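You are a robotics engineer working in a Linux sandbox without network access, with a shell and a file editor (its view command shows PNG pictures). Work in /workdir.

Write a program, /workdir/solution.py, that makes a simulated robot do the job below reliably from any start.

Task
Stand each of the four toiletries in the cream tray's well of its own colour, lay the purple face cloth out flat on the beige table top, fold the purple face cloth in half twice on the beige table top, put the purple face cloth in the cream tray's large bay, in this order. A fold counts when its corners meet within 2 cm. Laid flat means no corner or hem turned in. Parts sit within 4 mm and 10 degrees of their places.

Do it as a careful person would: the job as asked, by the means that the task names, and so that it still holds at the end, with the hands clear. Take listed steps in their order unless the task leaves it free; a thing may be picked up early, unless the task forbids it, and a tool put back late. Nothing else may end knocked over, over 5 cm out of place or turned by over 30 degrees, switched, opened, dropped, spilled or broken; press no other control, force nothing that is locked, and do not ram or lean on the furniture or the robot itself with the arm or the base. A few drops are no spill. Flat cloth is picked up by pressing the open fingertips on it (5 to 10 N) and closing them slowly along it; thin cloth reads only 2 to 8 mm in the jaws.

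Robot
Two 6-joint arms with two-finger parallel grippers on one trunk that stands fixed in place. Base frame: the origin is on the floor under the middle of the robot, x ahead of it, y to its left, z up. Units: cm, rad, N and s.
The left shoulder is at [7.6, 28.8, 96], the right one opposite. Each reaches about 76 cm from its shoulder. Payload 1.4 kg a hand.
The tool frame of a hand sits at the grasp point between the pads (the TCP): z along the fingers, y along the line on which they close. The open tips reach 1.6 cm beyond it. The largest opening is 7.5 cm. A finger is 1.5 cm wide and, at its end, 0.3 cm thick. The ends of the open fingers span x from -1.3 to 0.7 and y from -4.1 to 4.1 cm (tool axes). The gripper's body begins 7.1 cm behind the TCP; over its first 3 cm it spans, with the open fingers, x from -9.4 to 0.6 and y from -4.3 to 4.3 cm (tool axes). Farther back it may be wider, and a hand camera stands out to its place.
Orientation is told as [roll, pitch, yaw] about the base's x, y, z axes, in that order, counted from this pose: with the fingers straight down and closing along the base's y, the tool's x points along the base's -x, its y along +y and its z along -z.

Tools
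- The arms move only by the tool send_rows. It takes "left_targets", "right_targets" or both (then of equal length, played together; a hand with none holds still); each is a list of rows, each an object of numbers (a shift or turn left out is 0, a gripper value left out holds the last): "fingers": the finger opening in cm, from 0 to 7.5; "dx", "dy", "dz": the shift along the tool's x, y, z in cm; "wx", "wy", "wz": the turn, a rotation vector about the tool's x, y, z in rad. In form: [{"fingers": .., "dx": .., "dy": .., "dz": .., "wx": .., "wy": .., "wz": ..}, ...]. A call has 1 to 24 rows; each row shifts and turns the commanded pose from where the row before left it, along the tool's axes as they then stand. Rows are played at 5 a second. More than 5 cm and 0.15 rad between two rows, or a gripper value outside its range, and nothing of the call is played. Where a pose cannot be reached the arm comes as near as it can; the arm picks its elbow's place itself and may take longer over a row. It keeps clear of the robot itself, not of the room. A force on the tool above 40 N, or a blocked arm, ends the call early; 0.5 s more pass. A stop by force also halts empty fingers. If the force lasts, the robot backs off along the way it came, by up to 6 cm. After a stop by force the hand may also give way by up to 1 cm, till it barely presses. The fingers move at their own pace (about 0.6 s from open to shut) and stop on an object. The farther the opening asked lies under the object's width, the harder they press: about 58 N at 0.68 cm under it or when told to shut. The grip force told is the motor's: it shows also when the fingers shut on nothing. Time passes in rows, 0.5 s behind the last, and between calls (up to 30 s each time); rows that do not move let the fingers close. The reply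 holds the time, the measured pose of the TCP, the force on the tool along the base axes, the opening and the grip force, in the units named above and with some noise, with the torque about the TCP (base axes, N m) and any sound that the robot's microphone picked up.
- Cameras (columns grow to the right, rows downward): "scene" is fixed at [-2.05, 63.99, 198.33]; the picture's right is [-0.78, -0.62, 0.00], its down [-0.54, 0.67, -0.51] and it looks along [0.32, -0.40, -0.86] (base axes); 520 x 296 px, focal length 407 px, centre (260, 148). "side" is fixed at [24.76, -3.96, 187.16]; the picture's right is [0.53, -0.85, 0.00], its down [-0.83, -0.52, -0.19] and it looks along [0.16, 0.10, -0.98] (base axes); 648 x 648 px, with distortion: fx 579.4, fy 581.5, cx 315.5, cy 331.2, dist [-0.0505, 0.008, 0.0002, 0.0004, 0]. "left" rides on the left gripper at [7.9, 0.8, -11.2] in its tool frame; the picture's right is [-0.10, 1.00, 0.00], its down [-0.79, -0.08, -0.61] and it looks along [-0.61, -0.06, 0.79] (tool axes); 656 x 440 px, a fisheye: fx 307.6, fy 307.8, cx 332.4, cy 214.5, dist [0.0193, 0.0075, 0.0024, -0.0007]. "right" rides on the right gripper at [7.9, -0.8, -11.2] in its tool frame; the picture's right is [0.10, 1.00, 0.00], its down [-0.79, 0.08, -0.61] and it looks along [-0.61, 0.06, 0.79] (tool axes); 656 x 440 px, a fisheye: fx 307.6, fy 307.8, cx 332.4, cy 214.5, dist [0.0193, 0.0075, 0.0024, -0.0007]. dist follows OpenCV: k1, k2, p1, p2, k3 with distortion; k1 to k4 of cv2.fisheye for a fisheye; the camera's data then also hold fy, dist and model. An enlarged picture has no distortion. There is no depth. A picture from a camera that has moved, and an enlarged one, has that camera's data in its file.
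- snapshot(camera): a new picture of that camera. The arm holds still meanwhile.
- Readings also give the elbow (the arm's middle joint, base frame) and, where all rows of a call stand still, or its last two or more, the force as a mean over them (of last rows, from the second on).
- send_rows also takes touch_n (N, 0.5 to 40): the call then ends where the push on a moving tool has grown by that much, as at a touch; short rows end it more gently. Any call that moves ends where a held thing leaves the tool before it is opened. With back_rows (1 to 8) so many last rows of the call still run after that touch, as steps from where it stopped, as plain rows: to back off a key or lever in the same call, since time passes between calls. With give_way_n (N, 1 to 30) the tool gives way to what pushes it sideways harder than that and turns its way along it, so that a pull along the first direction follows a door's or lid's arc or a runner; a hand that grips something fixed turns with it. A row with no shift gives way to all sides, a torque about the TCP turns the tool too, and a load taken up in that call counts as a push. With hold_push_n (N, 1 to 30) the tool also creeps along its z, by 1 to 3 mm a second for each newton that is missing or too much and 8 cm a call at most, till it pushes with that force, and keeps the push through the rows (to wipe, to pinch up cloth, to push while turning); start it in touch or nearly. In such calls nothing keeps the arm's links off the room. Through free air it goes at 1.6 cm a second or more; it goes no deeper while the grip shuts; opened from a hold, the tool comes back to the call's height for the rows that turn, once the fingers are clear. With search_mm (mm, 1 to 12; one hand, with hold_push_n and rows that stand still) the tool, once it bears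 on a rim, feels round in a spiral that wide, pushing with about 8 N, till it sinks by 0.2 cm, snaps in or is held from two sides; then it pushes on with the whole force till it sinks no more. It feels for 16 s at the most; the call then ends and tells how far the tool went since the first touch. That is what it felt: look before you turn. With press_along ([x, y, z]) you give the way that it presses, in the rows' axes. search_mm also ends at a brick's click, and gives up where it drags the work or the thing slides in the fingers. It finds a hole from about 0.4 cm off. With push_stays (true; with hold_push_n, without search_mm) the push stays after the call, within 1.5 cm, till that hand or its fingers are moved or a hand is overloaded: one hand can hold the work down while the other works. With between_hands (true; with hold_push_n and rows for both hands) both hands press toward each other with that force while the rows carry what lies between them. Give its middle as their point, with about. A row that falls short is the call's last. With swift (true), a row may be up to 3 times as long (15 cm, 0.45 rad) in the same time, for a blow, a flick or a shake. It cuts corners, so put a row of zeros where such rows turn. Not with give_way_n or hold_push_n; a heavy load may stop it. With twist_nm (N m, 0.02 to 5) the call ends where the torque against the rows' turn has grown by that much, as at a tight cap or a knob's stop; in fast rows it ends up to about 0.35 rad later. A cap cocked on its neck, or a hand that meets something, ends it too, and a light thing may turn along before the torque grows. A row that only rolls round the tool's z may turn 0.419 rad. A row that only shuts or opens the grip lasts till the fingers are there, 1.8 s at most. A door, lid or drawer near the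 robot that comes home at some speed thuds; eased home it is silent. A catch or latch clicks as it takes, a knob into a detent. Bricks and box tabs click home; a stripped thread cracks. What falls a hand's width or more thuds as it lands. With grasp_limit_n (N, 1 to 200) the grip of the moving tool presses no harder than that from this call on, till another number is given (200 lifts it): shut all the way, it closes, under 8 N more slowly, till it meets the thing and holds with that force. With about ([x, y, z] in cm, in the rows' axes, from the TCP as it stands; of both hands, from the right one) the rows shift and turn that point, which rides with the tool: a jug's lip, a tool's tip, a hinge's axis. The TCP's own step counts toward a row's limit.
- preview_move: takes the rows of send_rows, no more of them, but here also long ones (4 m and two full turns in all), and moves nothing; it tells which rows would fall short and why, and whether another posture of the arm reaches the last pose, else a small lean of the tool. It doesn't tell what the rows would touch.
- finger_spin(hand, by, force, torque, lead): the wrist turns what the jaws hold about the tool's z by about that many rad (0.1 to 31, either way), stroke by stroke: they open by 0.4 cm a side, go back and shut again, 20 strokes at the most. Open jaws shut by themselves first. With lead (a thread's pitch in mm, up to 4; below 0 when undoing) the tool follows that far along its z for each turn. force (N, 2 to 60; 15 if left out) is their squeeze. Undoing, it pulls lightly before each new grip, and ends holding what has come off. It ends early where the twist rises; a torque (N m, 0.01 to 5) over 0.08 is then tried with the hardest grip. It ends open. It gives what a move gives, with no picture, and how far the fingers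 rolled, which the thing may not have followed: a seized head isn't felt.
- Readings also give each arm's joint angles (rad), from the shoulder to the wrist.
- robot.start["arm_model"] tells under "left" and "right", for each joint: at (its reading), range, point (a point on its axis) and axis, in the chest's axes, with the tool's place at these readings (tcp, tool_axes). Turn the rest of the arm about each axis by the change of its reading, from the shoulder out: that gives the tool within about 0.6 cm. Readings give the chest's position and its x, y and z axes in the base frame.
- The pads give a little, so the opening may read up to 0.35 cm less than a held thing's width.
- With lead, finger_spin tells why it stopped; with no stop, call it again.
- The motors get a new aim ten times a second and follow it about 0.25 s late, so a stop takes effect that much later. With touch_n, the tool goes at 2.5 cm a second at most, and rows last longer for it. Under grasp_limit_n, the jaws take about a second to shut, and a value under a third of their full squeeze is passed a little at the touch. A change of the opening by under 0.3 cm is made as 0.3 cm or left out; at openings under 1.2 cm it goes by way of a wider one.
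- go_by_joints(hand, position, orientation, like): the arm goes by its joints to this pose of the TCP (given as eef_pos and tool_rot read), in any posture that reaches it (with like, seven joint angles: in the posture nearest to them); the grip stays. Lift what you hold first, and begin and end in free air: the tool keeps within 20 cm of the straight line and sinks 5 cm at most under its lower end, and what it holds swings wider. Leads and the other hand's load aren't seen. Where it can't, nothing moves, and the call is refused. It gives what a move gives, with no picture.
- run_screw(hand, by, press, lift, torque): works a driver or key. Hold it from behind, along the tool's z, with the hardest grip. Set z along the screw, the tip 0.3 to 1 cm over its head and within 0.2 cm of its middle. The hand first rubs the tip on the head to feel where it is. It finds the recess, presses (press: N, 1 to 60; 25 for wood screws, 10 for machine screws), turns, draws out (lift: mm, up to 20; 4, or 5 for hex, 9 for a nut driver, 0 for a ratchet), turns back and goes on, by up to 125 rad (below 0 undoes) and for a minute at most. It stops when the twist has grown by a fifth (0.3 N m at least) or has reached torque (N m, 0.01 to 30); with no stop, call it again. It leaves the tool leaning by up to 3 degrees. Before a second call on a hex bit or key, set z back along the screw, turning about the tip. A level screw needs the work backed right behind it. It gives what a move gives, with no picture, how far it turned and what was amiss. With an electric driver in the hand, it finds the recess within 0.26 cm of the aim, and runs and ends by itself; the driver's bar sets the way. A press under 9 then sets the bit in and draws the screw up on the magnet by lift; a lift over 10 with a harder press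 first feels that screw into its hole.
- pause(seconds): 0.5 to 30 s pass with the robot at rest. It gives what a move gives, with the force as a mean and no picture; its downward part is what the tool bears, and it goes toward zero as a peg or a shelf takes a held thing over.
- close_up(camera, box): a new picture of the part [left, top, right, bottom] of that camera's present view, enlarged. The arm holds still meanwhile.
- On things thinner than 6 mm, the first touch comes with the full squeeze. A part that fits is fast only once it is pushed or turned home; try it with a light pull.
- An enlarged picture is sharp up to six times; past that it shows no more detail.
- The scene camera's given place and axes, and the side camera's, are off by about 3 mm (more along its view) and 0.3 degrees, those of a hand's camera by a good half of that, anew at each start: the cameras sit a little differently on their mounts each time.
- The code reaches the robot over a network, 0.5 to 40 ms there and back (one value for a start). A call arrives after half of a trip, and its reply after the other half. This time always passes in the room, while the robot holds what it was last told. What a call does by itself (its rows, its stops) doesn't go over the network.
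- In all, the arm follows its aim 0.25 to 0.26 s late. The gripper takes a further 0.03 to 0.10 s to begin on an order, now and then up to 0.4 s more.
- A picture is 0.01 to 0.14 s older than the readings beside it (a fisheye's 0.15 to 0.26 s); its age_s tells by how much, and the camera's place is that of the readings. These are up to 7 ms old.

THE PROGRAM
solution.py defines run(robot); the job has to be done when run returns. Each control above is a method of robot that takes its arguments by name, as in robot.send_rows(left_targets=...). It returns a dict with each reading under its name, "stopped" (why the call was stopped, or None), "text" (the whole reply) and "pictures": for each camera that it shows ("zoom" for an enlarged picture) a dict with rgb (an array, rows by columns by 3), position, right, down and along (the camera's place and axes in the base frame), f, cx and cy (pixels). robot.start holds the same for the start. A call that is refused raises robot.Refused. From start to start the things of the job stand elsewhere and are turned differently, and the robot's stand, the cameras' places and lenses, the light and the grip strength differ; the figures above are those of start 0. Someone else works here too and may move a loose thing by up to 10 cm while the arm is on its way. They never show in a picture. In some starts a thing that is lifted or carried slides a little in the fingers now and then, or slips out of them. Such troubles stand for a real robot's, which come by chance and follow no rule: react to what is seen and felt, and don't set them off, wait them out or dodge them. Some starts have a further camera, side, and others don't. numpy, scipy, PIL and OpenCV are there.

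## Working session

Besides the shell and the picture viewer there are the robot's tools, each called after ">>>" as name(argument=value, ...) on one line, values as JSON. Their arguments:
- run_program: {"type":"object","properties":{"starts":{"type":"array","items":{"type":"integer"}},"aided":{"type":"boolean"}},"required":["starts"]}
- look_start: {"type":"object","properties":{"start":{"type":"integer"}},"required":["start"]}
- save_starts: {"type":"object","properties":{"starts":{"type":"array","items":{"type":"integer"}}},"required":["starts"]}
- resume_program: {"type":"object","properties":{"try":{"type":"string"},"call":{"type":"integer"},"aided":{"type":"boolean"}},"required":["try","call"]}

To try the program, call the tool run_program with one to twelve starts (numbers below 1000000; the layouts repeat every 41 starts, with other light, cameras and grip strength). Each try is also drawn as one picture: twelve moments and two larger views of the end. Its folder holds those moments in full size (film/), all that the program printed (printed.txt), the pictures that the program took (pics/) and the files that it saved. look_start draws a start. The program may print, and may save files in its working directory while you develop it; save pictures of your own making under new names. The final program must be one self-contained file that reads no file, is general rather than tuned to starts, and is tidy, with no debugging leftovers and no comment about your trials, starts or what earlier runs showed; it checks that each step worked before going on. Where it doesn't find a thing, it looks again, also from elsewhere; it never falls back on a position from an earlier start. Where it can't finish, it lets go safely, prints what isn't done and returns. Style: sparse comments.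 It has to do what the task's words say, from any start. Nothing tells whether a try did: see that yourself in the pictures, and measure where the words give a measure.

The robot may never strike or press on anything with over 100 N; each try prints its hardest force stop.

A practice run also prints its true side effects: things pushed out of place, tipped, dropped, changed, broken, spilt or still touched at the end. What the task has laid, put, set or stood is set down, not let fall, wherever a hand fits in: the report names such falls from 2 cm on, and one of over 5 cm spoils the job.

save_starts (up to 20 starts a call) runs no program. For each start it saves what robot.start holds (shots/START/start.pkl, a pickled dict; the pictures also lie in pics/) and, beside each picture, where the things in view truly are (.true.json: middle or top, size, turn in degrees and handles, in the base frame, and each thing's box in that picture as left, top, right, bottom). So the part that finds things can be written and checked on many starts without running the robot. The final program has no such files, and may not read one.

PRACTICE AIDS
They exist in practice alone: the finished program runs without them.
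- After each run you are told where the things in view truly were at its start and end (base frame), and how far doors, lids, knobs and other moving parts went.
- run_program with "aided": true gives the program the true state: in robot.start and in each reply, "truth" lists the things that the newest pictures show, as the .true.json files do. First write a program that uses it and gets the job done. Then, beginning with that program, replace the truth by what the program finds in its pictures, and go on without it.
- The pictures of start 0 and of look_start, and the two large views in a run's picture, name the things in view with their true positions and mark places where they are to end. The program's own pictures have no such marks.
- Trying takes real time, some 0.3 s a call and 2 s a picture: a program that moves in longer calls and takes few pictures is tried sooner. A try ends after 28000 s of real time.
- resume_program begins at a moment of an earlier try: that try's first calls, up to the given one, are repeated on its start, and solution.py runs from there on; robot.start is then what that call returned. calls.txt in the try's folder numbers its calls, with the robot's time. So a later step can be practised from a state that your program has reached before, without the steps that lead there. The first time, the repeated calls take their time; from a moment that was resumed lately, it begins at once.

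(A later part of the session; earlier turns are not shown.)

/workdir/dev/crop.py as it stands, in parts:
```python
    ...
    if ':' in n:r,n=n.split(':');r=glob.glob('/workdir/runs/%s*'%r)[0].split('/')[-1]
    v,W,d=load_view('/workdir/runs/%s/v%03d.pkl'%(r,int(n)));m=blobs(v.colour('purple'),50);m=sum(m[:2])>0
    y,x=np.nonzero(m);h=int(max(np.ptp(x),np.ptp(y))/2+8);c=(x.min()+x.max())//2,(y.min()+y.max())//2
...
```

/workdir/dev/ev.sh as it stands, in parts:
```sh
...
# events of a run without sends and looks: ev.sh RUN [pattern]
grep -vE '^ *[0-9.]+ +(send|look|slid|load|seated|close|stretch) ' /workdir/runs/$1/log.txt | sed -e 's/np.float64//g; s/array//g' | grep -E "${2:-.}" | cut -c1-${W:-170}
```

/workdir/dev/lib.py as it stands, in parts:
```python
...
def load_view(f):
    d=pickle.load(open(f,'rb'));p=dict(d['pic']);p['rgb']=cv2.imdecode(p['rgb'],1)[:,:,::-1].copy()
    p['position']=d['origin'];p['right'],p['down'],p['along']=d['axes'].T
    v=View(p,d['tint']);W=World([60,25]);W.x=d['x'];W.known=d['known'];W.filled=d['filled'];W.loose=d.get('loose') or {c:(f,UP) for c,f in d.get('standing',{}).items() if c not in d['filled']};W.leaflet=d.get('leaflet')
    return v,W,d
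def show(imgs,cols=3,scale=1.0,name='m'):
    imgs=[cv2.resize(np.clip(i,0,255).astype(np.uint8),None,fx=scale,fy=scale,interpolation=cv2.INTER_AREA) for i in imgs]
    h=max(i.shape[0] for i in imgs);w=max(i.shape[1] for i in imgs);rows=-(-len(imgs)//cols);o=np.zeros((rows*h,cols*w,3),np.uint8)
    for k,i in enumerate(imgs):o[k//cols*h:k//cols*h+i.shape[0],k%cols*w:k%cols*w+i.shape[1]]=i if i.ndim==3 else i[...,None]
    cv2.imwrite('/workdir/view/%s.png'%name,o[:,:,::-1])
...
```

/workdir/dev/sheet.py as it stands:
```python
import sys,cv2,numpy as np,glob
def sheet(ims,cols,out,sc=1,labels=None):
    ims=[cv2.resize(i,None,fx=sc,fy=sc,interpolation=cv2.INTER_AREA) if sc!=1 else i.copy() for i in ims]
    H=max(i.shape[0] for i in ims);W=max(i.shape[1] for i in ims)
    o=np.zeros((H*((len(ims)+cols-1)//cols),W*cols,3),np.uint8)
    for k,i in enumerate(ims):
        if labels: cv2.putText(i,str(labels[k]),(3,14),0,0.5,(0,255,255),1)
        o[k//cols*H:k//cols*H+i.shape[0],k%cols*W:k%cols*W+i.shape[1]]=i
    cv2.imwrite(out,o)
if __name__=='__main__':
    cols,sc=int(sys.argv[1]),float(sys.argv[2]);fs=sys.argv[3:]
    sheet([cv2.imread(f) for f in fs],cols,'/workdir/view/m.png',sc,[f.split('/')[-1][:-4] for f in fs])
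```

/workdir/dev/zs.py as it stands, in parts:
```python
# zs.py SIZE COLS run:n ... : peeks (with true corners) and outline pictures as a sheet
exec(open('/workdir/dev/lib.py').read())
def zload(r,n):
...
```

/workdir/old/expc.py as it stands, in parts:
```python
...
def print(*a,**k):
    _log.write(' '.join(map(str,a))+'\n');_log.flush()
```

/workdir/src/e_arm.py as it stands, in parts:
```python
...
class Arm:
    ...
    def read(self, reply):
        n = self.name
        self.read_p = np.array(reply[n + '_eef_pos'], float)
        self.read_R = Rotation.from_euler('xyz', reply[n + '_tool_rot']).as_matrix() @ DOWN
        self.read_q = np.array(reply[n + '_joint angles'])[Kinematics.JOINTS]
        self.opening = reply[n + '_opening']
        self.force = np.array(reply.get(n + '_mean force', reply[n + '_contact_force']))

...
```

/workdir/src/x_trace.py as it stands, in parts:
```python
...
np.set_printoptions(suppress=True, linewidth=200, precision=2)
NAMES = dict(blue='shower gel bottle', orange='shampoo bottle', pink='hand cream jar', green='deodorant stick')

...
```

View /workdir/view/m.png

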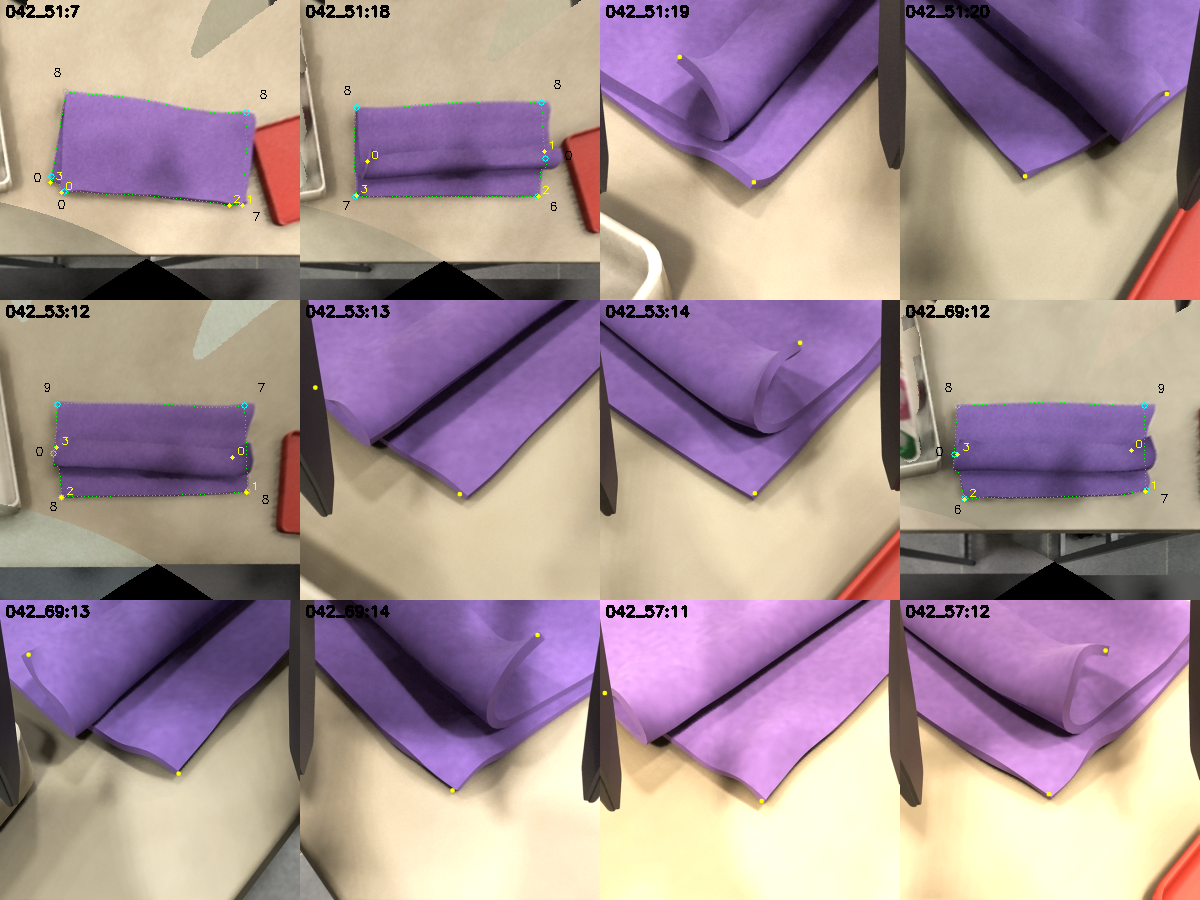

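```bash
cd /workdir && for s in 52 45; do echo == $s; grep -vE '^ *[0-9.]+ +(send|look) ' runs/042_start$s/log.txt | sed -e 's/np.float64//g; s/array//g' | cut -c1-150 | awk '{k=$2" "$4" "$5" "$6; if(k!=p)print; p=k}' | tail -32; done
```

```text
== 52
197.7 carry 131 blue right [35.  6. 74.] [0. 0. 1.] 10.0
202.2 TROUBLE 133 the blue one is not where it was 
205.8 carry 137 blue left [35.  6. 74.] [0. 0. 1.] 40.98
218.9 TROUBLE 141 the blue one has moved 
218.9 carry 141 blue right [35.  6. 74.] [0. 0. 1.] 45.47
234.9 TROUBLE 146 the blue one is not where it was 
245.1 carry 150 blue left [39.72  3.27 76.1 ] [-0.87  0.5   0.  ] 7.8
259.3  load blue off [-17.05 -48.78] z 78.81 tilt [-49.46  28.92] moved [0.02 0.01 0.01] share [0.22 0.   1.   0.  ] true [-21.64 -45.93] [76.3, 81.2]
265.7 carry 162 blue right [37.73 10.72 76.1 ] [-0.5  -0.87  0.  ] 13.02
291.5  load blue off [-19.28 -41.98] z 78.54 tilt [-27.65 -49.12] moved [-0.01 -0.07 -0.36] share [0.46 1.   0.29 0.  ] true [-20.54 -44.83] [75.4, 81
298.1 carry 179 blue left [35.  6. 74.] [0. 0. 1.] 40.0
312.5 TROUBLE 183 the blue one has moved 
312.5 carry 183 blue left [35. 12. 74.] [0. 0. 1.] 34.21
318.0 TROUBLE 185 the blue one is not where it was 
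328.8 carry 188 blue left [56.95 52.32 74.4 ] [0. 0. 1.] 30.0
338.6 TROUBLE 191 the blue one is not where it was 
340.9 carry 193 blue left [35.  6. 74.] [0. 0. 1.] 34.26
345.5 TROUBLE 195 the blue one is not where it was 
355.8 carry 198 blue right [37.73  4.72 76.1 ] [-0.5  -0.87  0.  ] 9.16
360.0 TROUBLE 200 the blue one has moved 
360.0 carry 200 blue right [35.  0. 74.] [0. 0. 1.] 32.4
364.2 TROUBLE 202 the blue one is not where it was 
373.5 carry 205 blue left [35. 12. 74.] [0. 0. 1.] 35.27
379.6 TROUBLE 207 the blue one is not where it was 
390.7 carry 211 blue left [57.01 52.38 74.4 ] [0. 0. 1.] 30.0
400.7 TROUBLE 214 the blue one is not where it was 
403.0 carry 216 blue left [35.  6. 74.] [0. 0. 1.] 33.92
418.1  load blue off [-22.23 -46.13] z 74.32 tilt [3.7  5.33] moved [-0.11 -0.18 -2.06] share [0.92 1.   0.   0.  ] true [-21.94 -45.93] [76.4, 87.4] 
424.2 carry 229 blue left [57.03 52.32 74.4 ] [0. 0. 1.] 30.0
444.7  load blue off [0.95 0.73] z 79.66 tilt [1.57 1.43] moved [-0.08 -0.02  0.17] share [0.82 0.86 0.11 0.  ] true [1.26 0.77] [79.6, 90.6] 2
478.2  load blue off [1.35 0.48] z 79.66 tilt [0.42 0.61] moved [-0.03 -0.03 -0.17] share [0.88 0.71 0.11 0.  ] true [1.46 0.37] [79.6, 90.5] 0
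488.6 seated 268 blue [ 0.23 -0.06 -0.16] [0.46 0.   1.   0.96]
== 45
 14.9 found {'blue': (([ 38.09, -24.23,  74.34]), ([0., 0., 1.])), 'green': (([ 30.08, -23.51,  74.31]), ([0., 0., 1.])), 'orange': (([ 38.85, -16.11,
 14.9 carry 13 pink left [31.84 40.52 74.4 ] [0. 0. 1.] 15.0
 41.1  load pink off [1.87 0.96] z 81.12 tilt [ 2.07 -0.31] moved [0.05 0.02 0.13] share [0.4  0.79 1.   0.  ] true [1.85 0.93] [81.1, 86.2] 1
 59.4 seated 43 pink [ 0.11  0.04 -0.01] [0.12 0.   1.   0.56]
 59.4 carry 43 green left [30.44 48.05 74.4 ] [0. 0. 1.] 35.0
 83.1  load green off [0.19 0.23] z 79.01 tilt [0.55 0.22] moved [-0.03  0.06  0.1 ] share [0.7 1.  0.  0. ] true [0.12 0.07] [79.0, 86.5] 0
 96.2 seated 67 green [ 0.2  -0.12 -0.11] [0.38 0.   1.   0.79]
 96.2 carry 67 orange left [33.16 32.88 74.4 ] [0. 0. 1.] 30.0
114.2  load orange off [0.91 0.27] z 79.67 tilt [0.53 0.07] moved [-0.05  0.03  0.01] share [0.73 0.86 0.   0.  ] true [0.68 0.29] [79.8, 89.8] 1
129.2 seated 93 orange [ 0.13  0.07 -0.09] [0.46 0.   1.   0.29]
129.2 carry 93 blue right [35.  6. 74.] [0. 0. 1.] 10.0
150.6 TROUBLE 102 a hand falls short: None 
154.9  load blue off [  2.75 -19.8 ] z 77.64 tilt [-1.08  4.03] moved [-0.4  -0.45 -0.68] share [0.29 0.5  0.44 0.  ] true [  1.71 -21.25] [74.0, 86.3
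166.8 carry 113 blue left [34.51 25.35 74.4 ] [0. 0. 1.] 10.0
178.8 TROUBLE 117 the blue one is not where it was 
180.8 TROUBLE 119 no toiletry can be reached 
```

```bash
cd /workdir && cat src/g_toiletries.py
```

```text
def grip_length(colour):
    return max(TOILETRIES[colour][1] - 3.0, 3.7)


def upright(axis):
    return axis[2] > 0.8


def holds(colour, standing):
    """The ways to hold a toiletry: the fingers' angles to its axis, and its foot in tool axes."""
    if standing:
        leans, grip, deep = rad(np.arange(0, 56, 5)), grip_length(colour), 0.0
    else:
        leans, grip, deep = rad(np.r_[-140:-34:5, 35:141:5]), grip_length(colour) - 0.6, max(2.3 - TOILETRIES[colour][0], 0)
    return leans, np.c_[grip * np.sin(leans), 0 * leans, grip * np.cos(leans) + deep]


class Toiletries:
    """Finds the four toiletries and stands them in their wells."""

    def __init__(self, bot):
        self.bot, self.world = bot, bot.world
        self.cloth = np.zeros((0, 2))
        self.lost_at, self.failures = {}, collections.Counter()

    def missing(self):
        held = {arm.held[0] for arm in self.bot.arms if arm.held}
        return set(TOILETRIES) - set(self.world.toiletries()) - held

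    def note(self, view, lying=False):
        world = self.world
        for colour in sorted(self.missing() | {c for c, (_, axis) in world.loose.items() if upright(axis)}):
            found = find_toiletry(view, colour, world)
            if found is None and lying and colour not in world.loose:
                found = find_toiletry(view, colour, world, lying=True)
            if found is not None:
                world.loose[colour] = found
        v, u = np.nonzero(grown(view.colour('purple'), -4)[::4, ::4])
        xy = view.on_plane(np.c_[u, v] * 4.0, TABLE_Z + 1)
        self.cloth = np.r_[self.cloth, xy[(world.on_table(xy) > 0) & (norm(xy - view.origin[:2]) < 45)][::5]]

    def survey(self):
        bot, world, left, right = self.bot, self.world, self.bot.left, self.bot.right
        bot.move(right, right.pose[0] + [-5, 0, 1])
        bot.play({left: [(np.array([26, 26, 98.0]), tool(0.0)), (np.array([21, 45, 98.0]), tool(0.0))],
                  right: [(np.array([19, -33, 98.0]), tool(0.0)), (np.array([20, -22, 98.0]), tool(0.4))]}, rest=2)
        views = [bot.look(arm) for arm in bot.arms]
        for turned, ahead in ((0.0, 13), (-0.8, 14), (0.8, 16)):
            targets = {arm: world.pose(name)[:2] if name in world.known else before_it
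                       for arm, name, before_it in ((left, 'kit', [42, 45]), (right, 'red', [34, -12]))}
            views += bot.watch(targets, turned, ahead)
        world.leaflet = find_leaflet(views + bot.room_views[:1], world.pose('table'))
        for view in views:
            self.note(view)

    def hunt(self):
        """Looks over the table from place after place till everything is found."""
        for turned in (0.0, 0.7, -0.7):
            views = self.bot.scan([self.lost_at[c] for c in sorted(self.missing()) if c in self.lost_at], turned)
            while self.missing() or 'kit' not in self.world.known:
                view = next(views, None)
                if view is None:
                    break
                self.note(view, lying=True)
        if self.missing() or 'kit' not in self.world.known:
            raise Hopeless('not found: ' + (', '.join(f'the {c} toiletry' for c in sorted(self.missing())) or 'the cream tray'))

    def stances(self, arm, colour, goal, leans, feet, spare, stretch=0.0):
        """For each way of holding the toiletry, the cost and the best pose of the hand when the toiletry is at `goal`."""
        foot, axis = goal
        if upright(axis):
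            frame, spins = turn(arm.heading(foot) * UP), rad(np.arange(-135, 136, 15))
        else:
            frame, spins = turn(bearing(axis) * UP) @ turn([0, math.acos(axis[2]), 0]), np.array([0, np.pi])
        R = frame @ tool(*np.meshgrid(spins, leans))
        p, opening = foot - apply(R, feet[:, None]), min(2 * TOILETRIES[colour][0] + spare, 7.5)
        gap = arm.room(p, R, opening, [colour], 0.95 - stretch)
        for up, elbow in ((3, 0.88), (7, 0.72)):
            if (gap > 0.15).any():
                gap[gap > 0.15] = np.minimum(gap[gap > 0.15], arm.room(p[gap > 0.15] + up * UP, R[gap > 0.15], opening, [colour], elbow - stretch))
        slant = np.arccos(np.clip(-R[..., 2, 2], -1, 1))
        cost = 1.5 / (np.clip(gap, 0.15, 2.0) + 0.3) + 0.3 * np.abs(wrap(facing(R) - arm.heading(foot)))
        cost = np.where((gap > 0.15) & (slant < 1.0), cost + 0.7 * np.abs(slant - 0.2) + 6 * np.maximum(slant - 0.55, 0), np.inf)
        best = np.arange(len(leans)), cost.argmin(1)
        return cost[best], p[best], R[best]

    def plans(self, colour, at, goals):
        """(cost, goal, the hand's pose at the pick, arm) for carrying the toiletry from `at` to these goals."""
        leans, feet = holds(colour, upright(at[1]))
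        plans = []
        for arm in [arm for arm in self.bot.arms if norm(at[0][:2] - arm.kin.base) < 72]:
            cost, p, R = self.stances(arm, colour, at, leans, feet, 2.4)
            k = np.nonzero(np.isfinite(cost))[0]
            for goal in [goal for goal in goals if len(k) and norm(goal[0][:2] - arm.kin.base) < 72]:
                total = cost[k] + self.stances(arm, colour, goal, leans[k], feet[k], 1.2)[0]
                plans.append((total.min() + 0.7 * self.failures[colour, arm.name], goal, (p[k[total.argmin()]], R[k[total.argmin()]]), arm))
        return [plan for plan in plans if np.isfinite(plan[0])]

    def bare_places(self, colour, near=(34, 6)):
        """Places between the arms with nothing about them, the best first."""
        world = self.world
        xy = np.stack(np.mgrid[29:53:3.0, -18:32:3.0], -1).reshape(-1, 2)
        room = np.minimum(world.clearance(lifted(xy, 75.0), [colour]), world.on_table(xy))
        room = np.minimum(room, box_distance(within(world.pose('kit'), xy), KIT_HALF))
        if len(self.cloth):
            room = np.minimum(room, norm(xy[:, None] - self.cloth).min(1))
        cost, places = np.where(room > 4, norm(xy - near) / 10 - np.minimum(room, 10), np.inf), []
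        while len(places) < 4 and np.isfinite(cost.min()):
            places.append(xy[cost.argmin()])
            cost[norm(xy - places[-1]) < 5] = np.inf
        return places

    def options(self, colour):
        """Plans into the well, else to a place from which it can be reached, else to lay the toiletry more handily."""
        at, seat = self.world.loose[colour], (self.world.seat(colour), UP)
        r, h, _ = TOILETRIES[colour]
        found = self.plans(colour, at, [seat]) if upright(at[1]) else []
        if any(plan[0] < 3.5 for plan in found):
            return found
        spots = [xy for xy in self.bare_places(colour) if not upright(at[1]) or norm(xy - at[0][:2]) > 7]
        for cost, goal, *rest in self.plans(colour, at, [(lifted(xy, TABLE_Z), UP) for xy in spots]):
            onward = min((plan[0] for plan in self.plans(colour, goal, [seat])), default=20)
            found.append((cost + onward + 0.4, goal, *rest))
        if not found and not upright(at[1]):
            goals = [(lifted(xy - a * h / 2, TABLE_Z + r), lifted(a, 0)) for xy in spots[:2] for a in circle(12)]
            found = [(cost + 8 + 3 * goal[1][:2] @ unit(goal[0][:2] - arm.kin.base), goal, grasp, arm)
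                     for cost, goal, grasp, arm in self.plans(colour, at, goals)]
        return found

    def choose(self):
        """The next toiletry and its plan; the short ones go first, so that the tall ones are not in their way."""
        options = []
        for rank, colour in enumerate(TOILETRIES):
            if colour in self.world.loose and not any(option[0] < 3.0 + 0.3 * rank for option in options):
                options += [(cost + 0.3 * rank, colour, *rest) for cost, *rest in self.options(colour)]
        if not options:
            self.world.loose.clear()
            raise Trouble('no toiletry can be reached')
        return min(options, key=lambda option: option[0])[1:]

    def lose(self, colour, xy):
        self.world.loose.pop(colour, None)
        self.world.filled.discard(colour)
        self.lost_at[colour] = xy[:2]

    def pick(self, arm, colour, grasp):
        bot, world = self.bot, self.world
        (r, h, _), (foot, axis), (p, R) = TOILETRIES[colour], world.loose[colour], grasp
        wide = min(2 * r + 2.4, 7.5)
        bot.go({arm: (lifted(p, foot[2] + (h + 3.5 if upright(axis) else r + 4.5)), R)}, fingers=wide, rest=2)
        seen = find_toiletry(bot.look(arm), colour, world, foot, 14, not upright(axis))
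        if seen is None:
            self.lose(colour, foot)
            raise Trouble(f'the {colour} one is not where it was')
        world.loose[colour] = seen
        if norm((seen[0] - foot)[:2]) > 1.5 or seen[1] @ axis < 0.97:
            raise Trouble(f'the {colour} one has moved')
        swing = turn(np.cross(axis, seen[1]) * UP)
        p, R = seen[0] + swing @ (p - foot), swing @ R
        if not bot.play({arm: [(lifted(p, arm.pose[0][2] - 0.7), R), (p, R)]}, step=2.0, rest=1):
            raise Trouble(f'met something at the {colour} one')
        if norm(arm.pose[0] - p) > 0.2:
            bot.settle(arm, p, R, 0.2)
        bot.grip([arm], 2 * r * CAP_SHARE - 0.9, rest=3)
        if abs(arm.opening - 2 * r + 0.1) > 0.45:
            bot.grip([arm], 7.5 if arm.opening > 2 * r else wide, rest=2)
            self.lose(colour, foot)
            raise Trouble(f'the fingers did not close on the {colour} one')
        arm.hold(colour, seen[0] + ((arm.pose[0] - seen[0] - seen[1] * grip_length(colour)) @ R[:, 1]) * R[:, 1], seen[1])
        del world.loose[colour]

    def measure(self, arm, view):
        """Finds how the toiletry sits in the fingers; it may have slid or swung in them."""
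        colour, foot, axis = arm.load()
        if not arm.holds():
            raise Trouble(f'the {colour} one has left the fingers')
        p, R = arm.pose
        fits = []
        for slid, swung in itertools.product((0, 0.7, 1.4, 2.1, -0.7), (0, -0.12, 0.12)):
            swing = turn(swung * R[:, 1])
            fit = fit_toiletry(view, colour, p + swing @ (foot - p) - slid * UP, swing @ axis, [0.3, 0.3, 0.3], 0.05, (FLANK, BASE, SHOULDER))
            fits.append((fit[2].sum() - 0.15 * norm(fit[0] - foot), *fit))
            if fits[0][3][[BASE, SHOULDER]].min() > 0.7 and fits[0][3][FLANK] > 0.3:
                break
        score, foot, axis, shares = max(fits, key=lambda f: f[0])
        trace('load', self.bot, arm, view, foot, axis, shares)
        if score > 1.0:
            arm.hold(colour, foot, axis)

    def stance(self, arm, goal):
        """The best axes for the hand that brings its load to `goal`, or None."""
        colour, foot, axis = arm.held
        for stretch in (0.0, 0.2):
            cost, _, R = self.stances(arm, colour, goal, np.array([math.atan2(-axis[0], -axis[2])]), foot[None], 1.2, stretch)
            if np.isfinite(cost[0]):
                return R[0]
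        return None

    @staticmethod
    def bringing(arm, foot, axis, R):
        """The tool pose nearest to the axes R at which the load has this foot and axis."""
        now = R @ arm.held[2]
        R = turn(unit(np.cross(now, axis)) * math.acos(min(now @ axis, 1.0))) @ R
        return foot - R @ arm.held[1], R

    def gate(self, arm, colour, R):
        """A pose near the well from which the camera sees its ring clear of the toiletry's foot."""
        r, seat = TOILETRIES[colour][0], self.world.seat(colour)
        sight = unit(R @ (arm.held[1] - CAMERA))
        across_sight = unit(np.cross(np.cross(sight, UP), sight))
        for up in (4.5, 6.5, 9, 12):
            shift = max(0.8 - (2 * r + 0.5) * sight[2] - (up - 1.75) * norm(sight[:2]), 0)
            pose = self.bringing(arm, seat + up * UP + shift * across_sight, UP, R)
            if arm.room(*pose, arm.opening, elbow=0.72, flying=True) > 0.7:
                return pose
        return self.bringing(arm, seat + 5.5 * UP, UP, R)

    def lower(self, arm, foot, axis, R):
        """Sets the load down; tells whether it got all the way."""
        self.bot.move(arm, *self.bringing(arm, foot + 0.5 * UP, axis, R), step=1.0, press=True)
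        self.bot.move(arm, *self.bringing(arm, foot - 0.5 * UP, axis, R), step=0.5, rest=1, press=True)
        return arm.load()[1][2] < foot[2] + 0.7

    def feel_for_well(self, arm, seat):
        down = arm.read_R.T @ -UP
        self.bot.send({arm: [{}] * 3}, hold_push_n=7, search_mm=6, press_along=down.tolist())
        arm.aim = None
        return arm.load()[1][2] < seat[2] + 0.7

    def let_go(self, arm):
        colour, foot, axis = arm.load()
        r, h, _ = TOILETRIES[colour]
        self.bot.move(arm, arm.pose[0] - 0.1 * UP)
        self.bot.grip([arm], 2 * r + 1.2, rest=2)
        arm.held = None
        self.bot.rise({arm: foot[2] + (h + 3.5 if upright(axis) else r + 4.5)}, step=2.5, rest=2)
        return self.bot.look(arm)

    def line_up(self, arm, colour, R):
        """Brings the load just over its ring; False if it has left the fingers or the tray has moved."""
        bot, world = self.bot, self.world
        bot.go({arm: self.bringing(arm, world.seat(colour) + 3.6 * UP, UP, R)}, rest=0)
        for _ in range(3):
            goal = lifted(world.seat(colour), RING_Z + 0.7)
            bot.settle(arm, *self.bringing(arm, goal, UP, R), 0.07)
            bot.look(arm)
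            if not arm.holds() or norm((world.seat(colour) - goal)[:2]) > 1.2:
                return False
            if norm((arm.load()[1] - world.seat(colour))[:2]) < 0.1:
                break
        return True

    def insert(self, arm):
        bot, world, colour = self.bot, self.world, arm.held[0]
        for attempt in range(5):
            seat = world.seat(colour)
            R = self.stance(arm, (seat, UP))
            if R is None:
                break
            bot.make_way(arm, seat)
            bot.go({arm: self.gate(arm, colour, R)}, rest=2)
            view = bot.look(arm)
            self.measure(arm, view)
            if 'kit' not in view.confirms and attempt % 2 == 0:
                bot.watch({arm: world.pose('kit')[:2]})
                continue
            if norm(world.seat(colour) - seat) > 2 or not (self.line_up(arm, colour, R) or attempt == 4):
                continue
            if self.lower(arm, world.seat(colour), UP, R) or self.feel_for_well(arm, world.seat(colour)):
                world.filled.add(colour)
                if not is_seated(self.let_go(arm), colour, world):
                    self.check_wells([colour])
                return
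            bot.rise({arm: arm.pose[0][2] + 2})
        raise Trouble(f'the {colour} one does not go into its well')

    def set_down(self, arm, goal):
        (foot, axis), colour = goal, arm.held[0]
        R = self.stance(arm, goal)
        if R is None:
            raise Trouble(f'the {colour} one cannot be set down there')
        self.bot.make_way(arm, foot)
        self.bot.go({arm: self.bringing(arm, foot + 3 * UP, axis, R)}, rest=2)
        self.measure(arm, self.bot.look(arm))
        self.lower(arm, foot, axis, R)
        self.world.loose[colour] = goal
        seen = find_toiletry(self.let_go(arm), colour, self.world, foot, 5, not upright(axis))
        self.world.loose[colour] = seen or goal

    def put_aside(self, arm):
        """Sets the load down on a bare place, upright if the hold allows it."""
        colour, _, axis = arm.load()
        r, h, _ = TOILETRIES[colour]
        spots = self.bare_places(colour)
        goals = [(lifted(xy, TABLE_Z), UP) for xy in spots]
        goals += [(lifted(xy - a * h / 2, TABLE_Z + r), lifted(a, 0)) for xy in spots for a in circle(12)]
        goal = next((goal for goal in goals if self.stance(arm, goal) is not None), None)
        if goal is None:
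            raise Trouble(f'no place to set the {colour} one down')
        self.set_down(arm, goal)

    def check_wells(self, colours):
        """Looks at the wells from up to three sides, and takes a toiletry that none shows seated for lost."""
        for turned in (0.0, 0.9, -0.9):
            if colours:
                view, = self.bot.watch({self.bot.left: np.mean([self.world.seat(c)[:2] for c in colours], 0)}, turned, 15)
                colours = [c for c in colours if not is_seated(view, c, self.world)]
        for colour in colours:
            self.lose(colour, self.world.seat(colour))
        return not colours

    def step(self):
        """Does the next thing; True once all four stand in their wells."""
        for arm in self.bot.arms:
            if arm.held and not arm.holds():
                self.lose(arm.held[0], arm.pose[0])
                arm.held = None
            elif arm.held:
                self.put_aside(arm)
        if len(self.world.filled) == len(TOILETRIES):
            return self.check_wells(sorted(TOILETRIES))
        self.hunt()
        colour, goal, grasp, arm = self.choose()
        trace('carry', self.bot, colour, arm.name, goal[0], goal[1], np.degrees(np.arccos(-grasp[1][2, 2])))
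        to_well = norm(goal[0] - self.world.seat(colour)) < 1
        self.failures[colour, arm.name] += 1
        self.bot.make_way(arm, grasp[0], goal[0])
        self.pick(arm, colour, grasp)
        if to_well:
            self.insert(arm)
        else:
            self.set_down(arm, goal)
        self.failures[colour, arm.name] -= 1
        return False
```

```bash
cd /workdir && awk '$1>128 && $1<182' runs/042_start45/log.txt | sed -e 's/np.float64//g; s/array//g' | sed -E 's/ kit \[.*//' | cut -c1-175; echo; awk '$1>150 && $1<236' runs/042_start52/log.txt | sed -e 's/np.float64//g; s/array//g' | sed -E 's/ kit \[.*//' | grep -v send | cut -c1-175
```

```text
129.2   send 92 [('l', 5, [33.34, 33.03, 87.2], 4.66, [-0.0, 1.0, -2.0])] 
129.2  look 24 left [] {'kit'}
129.2 seated 93 orange [ 0.13  0.07 -0.09] [0.46 0.   1.   0.29]
129.2 carry 93 blue right [35.  6. 74.] [0. 0. 1.] 10.0
134.2   send 94 [('l', 9, [16.35, 45.94, 99.14], 4.66, [-1.0, -4.0, -3.0])] 
138.9   send 95 [('r', 20, [38.17, -24.4, 88.79], 6.59, [-0.0, -0.0, 0.0])] 
138.9  look 25 right [48] {'red'}
140.8   send 97 [('r', 5, [38.19, -24.04, 82.33], 6.59, [-0.0, -0.0, 1.0])] 
141.7   send 98 [('r', 2, [37.95, -24.22, 82.08], 6.59, [0.0, 0.0, 1.0])] 
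143.2   send 99 [('r', 4, [37.95, -24.31, 82.08], 4.09, [1.0, 1.0, 0.0])] 
147.7   send 100 [('r', 19, [35.85, 4.49, 86.55], 3.46, [4.0, 1.0, 7.0])] 
149.1   send 101 [('r', 4, [36.75, 5.79, 86.37], 3.46, [3.0, -2.0, 11.0])] 
150.6   send 102 [('r', 4, [37.19, 6.6, 86.11], 3.46, [7.0, -1.0, 14.0])] 
150.6 TROUBLE 102 a hand falls short: None 
152.0   send 103 [('r', 4, [36.83, 6.51, 86.1], 3.46, [8.0, -3.0, 15.0])] 
153.5   send 104 [('r', 4, [36.58, 6.4, 85.98], 3.46, [10.0, -2.0, 18.0])] 
154.9   send 105 [('r', 4, [36.03, 6.1, 85.89], 3.49, [11.0, -3.0, 20.0])] 
154.9  look 26 right [] {'kit'}
154.9  load blue off [  2.75 -19.8 ] z 77.64 tilt [-1.08  4.03] moved [-0.4  -0.45 -0.68] share [0.29 0.5  0.44 0.  ] true [  1.71 -21.25] [74.0, 86.3] 22
157.1   send 107 [('r', 4, [22.82, 5.53, 78.6], 2.77, [0.0, 1.0, 1.0])] stopped in row 4 (right hand): the held thing left the tool; the commanded pose is now the measured one
162.4   send 108 [('r', 24, [34.16, 5.64, 81.72], 2.77, [0.0, 1.0, -1.0])] 
163.3   send 109 [('r', 2, [34.7, 5.58, 81.81], 2.77, [2.0, 2.0, 0.0])] 
164.0   send 110 [('r', 1, [34.66, 5.54, 81.71], 2.77, [1.0, 2.0, -1.0])] 
165.3   send 111 [('r', 3, [34.61, 5.46, 81.59], 5.38, [2.0, 3.0, -0.0])] 
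166.8   send 112 [('r', 5, [34.76, 5.52, 87.51], 5.38, [-2.0, -2.0, -2.0])] 
166.8  look 27 right [52] {'kit'}
166.8 carry 113 blue left [34.51 25.35 74.4 ] [0. 0. 1.] 10.0
173.1   send 114 [('r', 24, [17.75, -38.96, 98.96], 5.38, [4.0, -0.0, 1.0])] 
174.4   send 115 [('r', 4, [16.26, -45.79, 98.65], 5.38, [-2.0, 3.0, -4.0])] 
178.8   send 116 [('l', 19, [34.81, 6.19, 88.41], 6.57, [-3.0, 2.0, -0.0])] 
178.8  look 28 left [40, 31] {'kit'}
178.8 TROUBLE 117 the blue one is not where it was 
180.8   send 118 [('l', 5, [30.4, 9.8, 97.75], 7.48, [2.0, -1.0, -1.0])] 
180.8  look 29 left [42, 21] {'kit'}
180.8 TROUBLE 119 no toiletry can be reached 

153.3  look 25 right [40] set()
153.3  load orange off [-22.87 -39.  ] z 76.72 tilt [ 1.42 -0.41] moved [ 0.04 -0.04  0.11] share [0.56 1.   1.   0.  ] true [-22.64 -39.17] [76.9, 86.9] 1
159.6  look 26 right [44] set()
159.6 carry 103 orange left [57.79 44.71 74.4 ] [0. 0. 1.] 25.0
170.2  look 27 left [41] {'red', 'kit'}
180.7  look 28 left [45] {'kit'}
180.7  load orange off [1.41 0.36] z 80.12 tilt [0.01 0.29] moved [-0.07 -0.01  0.35] share [0.69 1.   0.56 0.  ] true [1.56 0.33] [79.9, 89.9] 1
185.7  look 29 left [25] {'kit'}
189.6  look 30 left [29] {'kit'}
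191.6  look 31 left [29] {'kit'}
197.7  look 32 left [41] {'kit'}
197.7 seated 131 orange [ 0.33  0.07 -0.14] [0.42 0.   1.   0.79]
197.7 carry 131 blue right [35.  6. 74.] [0. 0. 1.] 10.0
202.2  look 33 right [41] {'red'}
202.2 TROUBLE 133 the blue one is not where it was 
204.1  look 34 right [42, 28] {'red'}
205.8  look 35 right [40, 37] {'red'}
205.8 carry 137 blue left [35.  6. 74.] [0. 0. 1.] 40.98
218.9  look 36 left [41] {'kit'}
218.9 TROUBLE 141 the blue one has moved 
218.9 carry 141 blue right [35.  6. 74.] [0. 0. 1.] 45.47
234.9  look 37 right [] {'kit'}
234.9 TROUBLE 146 the blue one is not where it was 
```

```bash
cd /workdir && python3 - <<'E'
exec(open('/workdir/dev/lib.py').read())
ims=[]
for r,ns in (('042_start52',(32,33,34,35,36,37)),('042_start45',(26,27,28))):
  for n in ns:
    v,W,d=load_view('runs/%s/v%03d.pkl'%(r,n));im=v.raw.copy();t=d['T'].get('shower gel bottle')
    cv2.putText(im,'%s %d'%(r[-2:],n),(5,30),0,1,(255,255,0),2);ims.append(im);print(r,n,W.loose.get('blue'),t['centre'],t.get('tilt'))
show(ims,3,.7)
E
cat src/d_find.py
```

```text
042_start52 32 (array([ 39.71, -31.57,  74.26]), array([0., 0., 1.])) [49.9, 18.5, 76.1] 90
042_start52 33 (array([ 39.71, -31.57,  74.26]), array([0., 0., 1.])) [49.9, 18.5, 76.1] 90
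042_start52 34 None [49.9, 18.5, 76.1] 90
042_start52 35 None [49.9, 18.5, 76.1] 90
042_start52 36 (array([48.03, 16.67, 75.85]), array([-0.6 , -0.79,  0.16])) [49.9, 18.5, 76.1] 90
042_start52 37 (array([52.32, 21.29, 76.06]), array([-0.66, -0.74,  0.08])) [49.9, 18.5, 76.1] 90
042_start45 26 None [36.5, 3.9, 80.1] 22
042_start45 27 (array([35.,  6., 74.]), array([0., 0., 1.])) [34.8, 16.8, 76.1] 90
042_start45 28 (array([35.,  6., 74.]), array([0., 0., 1.])) [34.8, 16.8, 76.1] 90


CAP_SHARE = 0.85
CAP_HEIGHT = 1.45
FLANK, BASE, SHOULDER, CAP = range(4)
PARTS = np.repeat([FLANK, BASE, SHOULDER, CAP], [24, 14, 14, 24])


def outline(colour, foot, axis, eye):
    """The edges of a toiletry as seen from `eye`, in the order of PARTS: points, tangents and outward directions."""
    r, h, _ = TOILETRIES[colour]
    height, body = (eye - foot) @ axis, h - CAP_HEIGHT
    front = eye - foot - axis * height
    graze = math.acos(min(r / norm(front), 0.9))
    front, side = unit(front), np.cross(axis, unit(front))

    def ring(angles):
        return np.cos(angles)[:, None] * front + np.sin(angles)[:, None] * side

    flanks, arc = ring(np.repeat([-graze, graze], 12)), ring(np.linspace(-0.85, 0.85, 14) * graze)
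    base = arc if height > 0 else ring(np.pi + np.linspace(-0.85, 0.85, 14) * (np.pi - graze))
    cap = ring(np.linspace(0, 2 * np.pi, 24, endpoint=False))
    points = foot + np.r_[flanks * r + np.tile(np.linspace(0.3, body - 0.3, 12), 2)[:, None] * axis, base * r + 0.08 * axis,
                          arc * r * (CAP_SHARE if height > body else 1) + body * axis, cap * r * CAP_SHARE + h * axis]
    tangents = np.r_[np.tile(axis, (24, 1)), np.cross(axis, np.r_[base, arc, cap])]
    outward = np.r_[flanks, base - axis, axis - np.sign(height - body) * arc, cap]
    return points, tangents, outward


def purity(view, colour):
    return strength(view, 'purple' if colour == 'pink' else colour) * 180 / (view.value + 20)


def fit_toiletry(view, colour, foot, axis, doubt, tilt=1e-4, parts=(FLANK, BASE, SHOULDER, CAP), reaches=(10, 5, 2.5)):
    """Refines a toiletry's foot and axis on its edges. Also gives the share of each part's edges that were found."""
    images, top = (purity(view, colour), view.rgb[..., 2].copy()), PARTS == CAP
    information = np.diag(1 / np.square([*doubt, tilt, tilt]))
    x, basis, start = np.zeros(5), across(axis), (foot, axis)
    for reach in reaches:
        points, _, outward = outline(colour, foot, axis, view.origin)
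        uv, ok = np.zeros((len(points), 2)), np.zeros(len(points), bool)
        for image, part in zip(images, (~top, top)):
            uv[part], ok[part] = view.edges(image, points[part], outward[part], reach, 4)
        clear = (view.at(view.gripper, points) < 0.1) & np.isin(PARTS, parts)
        ok &= clear & (sample(view.gripper, uv) < 0.1)
        d, pixels = view.rays(uv), view.focal[0] / view.zoom(points)
        for _ in range(4):
            points, tangents, _ = outline(colour, foot, axis, view.origin)
            normal = unit(np.cross(points - view.origin, tangents))
            r = (normal * d).sum(1) * pixels
            push = -normal * (pixels / norm(points - view.origin))[:, None]
            J = np.c_[push, (push @ basis.T) * ((points - foot) @ axis)[:, None]]
            weight = ok / (1 + (4 * r / reach) ** 2)
            x = x - np.linalg.solve(J.T @ (J * weight[:, None]) + information, J.T @ (r * weight) + information @ x)
            foot, axis = start[0] + x[:3], unit(start[1] + x[3:] @ basis)
    view.dbg = uv, ok, r * np.sign((normal * outward).sum(1))
    return foot, axis, np.bincount(PARTS, ok & (np.abs(r) < 1.3)) / np.maximum(np.bincount(PARTS, clear), 9)


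def likeness(view, colour, paint, feet, axes):
    """How well the colours of the view suit a toiletry at each of these poses."""
    r, h, _ = TOILETRIES[colour]
    top, white = h - CAP_HEIGHT, (view.saturation < 0.3) & (view.value > 60) & (view.coolness > -0.05)
    feet, axes = feet[:, None], axes[:, None]
    front = unit(np.cross(axes, np.cross(view.origin - feet, axes)))

    def seen(image, ahead, aside, up):
        ahead, aside, up = (np.array(a, float)[:, None] for a in np.broadcast_arrays(ahead, aside, up))
        return np.nan_to_num(view.at(image, feet + front * ahead + np.cross(axes, front) * aside + axes * up)).mean(1)

    a = np.tile([-1.0, -0.5, 0, 0.5, 1.0], 3)
    body = seen(paint, r * np.cos(a), r * np.sin(a), np.repeat([0.4, top - 1.0, top - 0.3], 5))
    spill = seen(paint, [0, 0, 0, 0, r + 0.3, 0.8 * r, 0], np.array([-1, 1, -1, 1, 0, 0, 0]) * (r + 0.7), [1, 1, top, top, -0.6, h - 0.4, h])
    cap = seen(white, *(circle(8) * 0.55 * r).T, h)
    return np.where(body > 0.2, body + 0.4 * cap - spill, 0)


def find_toiletry(view, colour, world, near=None, radius=45.0, lying=False):
    """Foot and axis of an upright (or else a lying) toiletry in this view, or None."""
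    r, h, _ = TOILETRIES[colour]
    paint = blur(view.colour(colour), 1.0)
    if 'kit' in world.known and colour not in world.filled:
        ring = world.seat(colour)[:2] + circle(12) * (r + 1.2)
        paint[view.covered(np.r_[lifted(ring, FLOOR_Z), lifted(ring, RING_Z)])] = 0
    centre = view.origin[:2] if near is None else near[:2]
    grid = (centre + np.stack(np.mgrid[-radius:radius:0.4, -radius:radius:0.4], -1)).reshape(-1, 2)
    grid = grid[(world.on_table(grid) > 0.5) & (norm(grid - view.origin[:2]) < 45)]
    grid = grid[world.from_leaflet(grid) > 0]
    if not len(grid):
        return None
    shoulder = h - CAP_HEIGHT - 0.5
    probes = lifted(grid, TABLE_Z + r) if lying else lifted(grid + r * unit(view.origin[:2] - grid), FLOOR_Z + shoulder)
    keep = np.nan_to_num(view.at(grown(paint > 0.3, 3 if lying else 8), probes)) > 0
    if not keep.any():
        return None
    if lying:
        probes, axes = probes[keep][::keep.sum() // 800 + 1], lifted(circle(36), 0)
        feet, axes = (probes[:, None] - shoulder * axes).reshape(-1, 3), np.tile(axes, (len(probes), 1))
    else:
        feet = lifted(grid[keep][::keep.sum() // 20000 + 1], FLOOR_Z)
        axes = np.tile(UP, (len(feet), 1))
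    score, fits = likeness(view, colour, paint, feet, axes), []
    for _ in range(8 if lying else 3):
        k = score.argmax()
        if score[k] < 0.55:
            break
        start = lifted(feet[k], world.ground(feet[k]) + r * lying)
        foot, axis, shares = fit_toiletry(view, colour, start, axes[k], (1.0, 1.0, 0.2), 0.08 if lying else 0.005)
        view.dbg2 = score[k], *shares
        if shares[:CAP].sum() > 0.9 and shares.sum() > 1.5:
            fits.append((shares.sum() + shares[FLANK] + score[k], foot, axis))
        score[(norm(feet - feet[k]) < 2) & (axes @ axes[k] > 0.9)] = 0
    if not fits:
        return None
    _, foot, axis = max(fits, key=lambda f: f[0])
    return (foot, axis) if lying else (foot + (axis - UP) * (h - 3), UP)


def is_seated(view, colour, world):
    """Whether the toiletry is seen standing on the floor of its well."""
    seat = world.seat(colour)
    fits = [fit_toiletry(view, colour, seat + up * UP, UP, (0.3, 0.3, 0.3), 0.01, (FLANK, SHOULDER, CAP)) for up in (0, RING_Z - FLOOR_Z)]
    foot, _, shares = max(fits, key=lambda f: f[2].sum() + f[2][SHOULDER])
    trace('seated', None, colour, foot - seat, shares)
    return shares.sum() > 0.9 and norm((foot - seat)[:2]) < 1.0 and foot[2] < seat[2] + 0.9
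```

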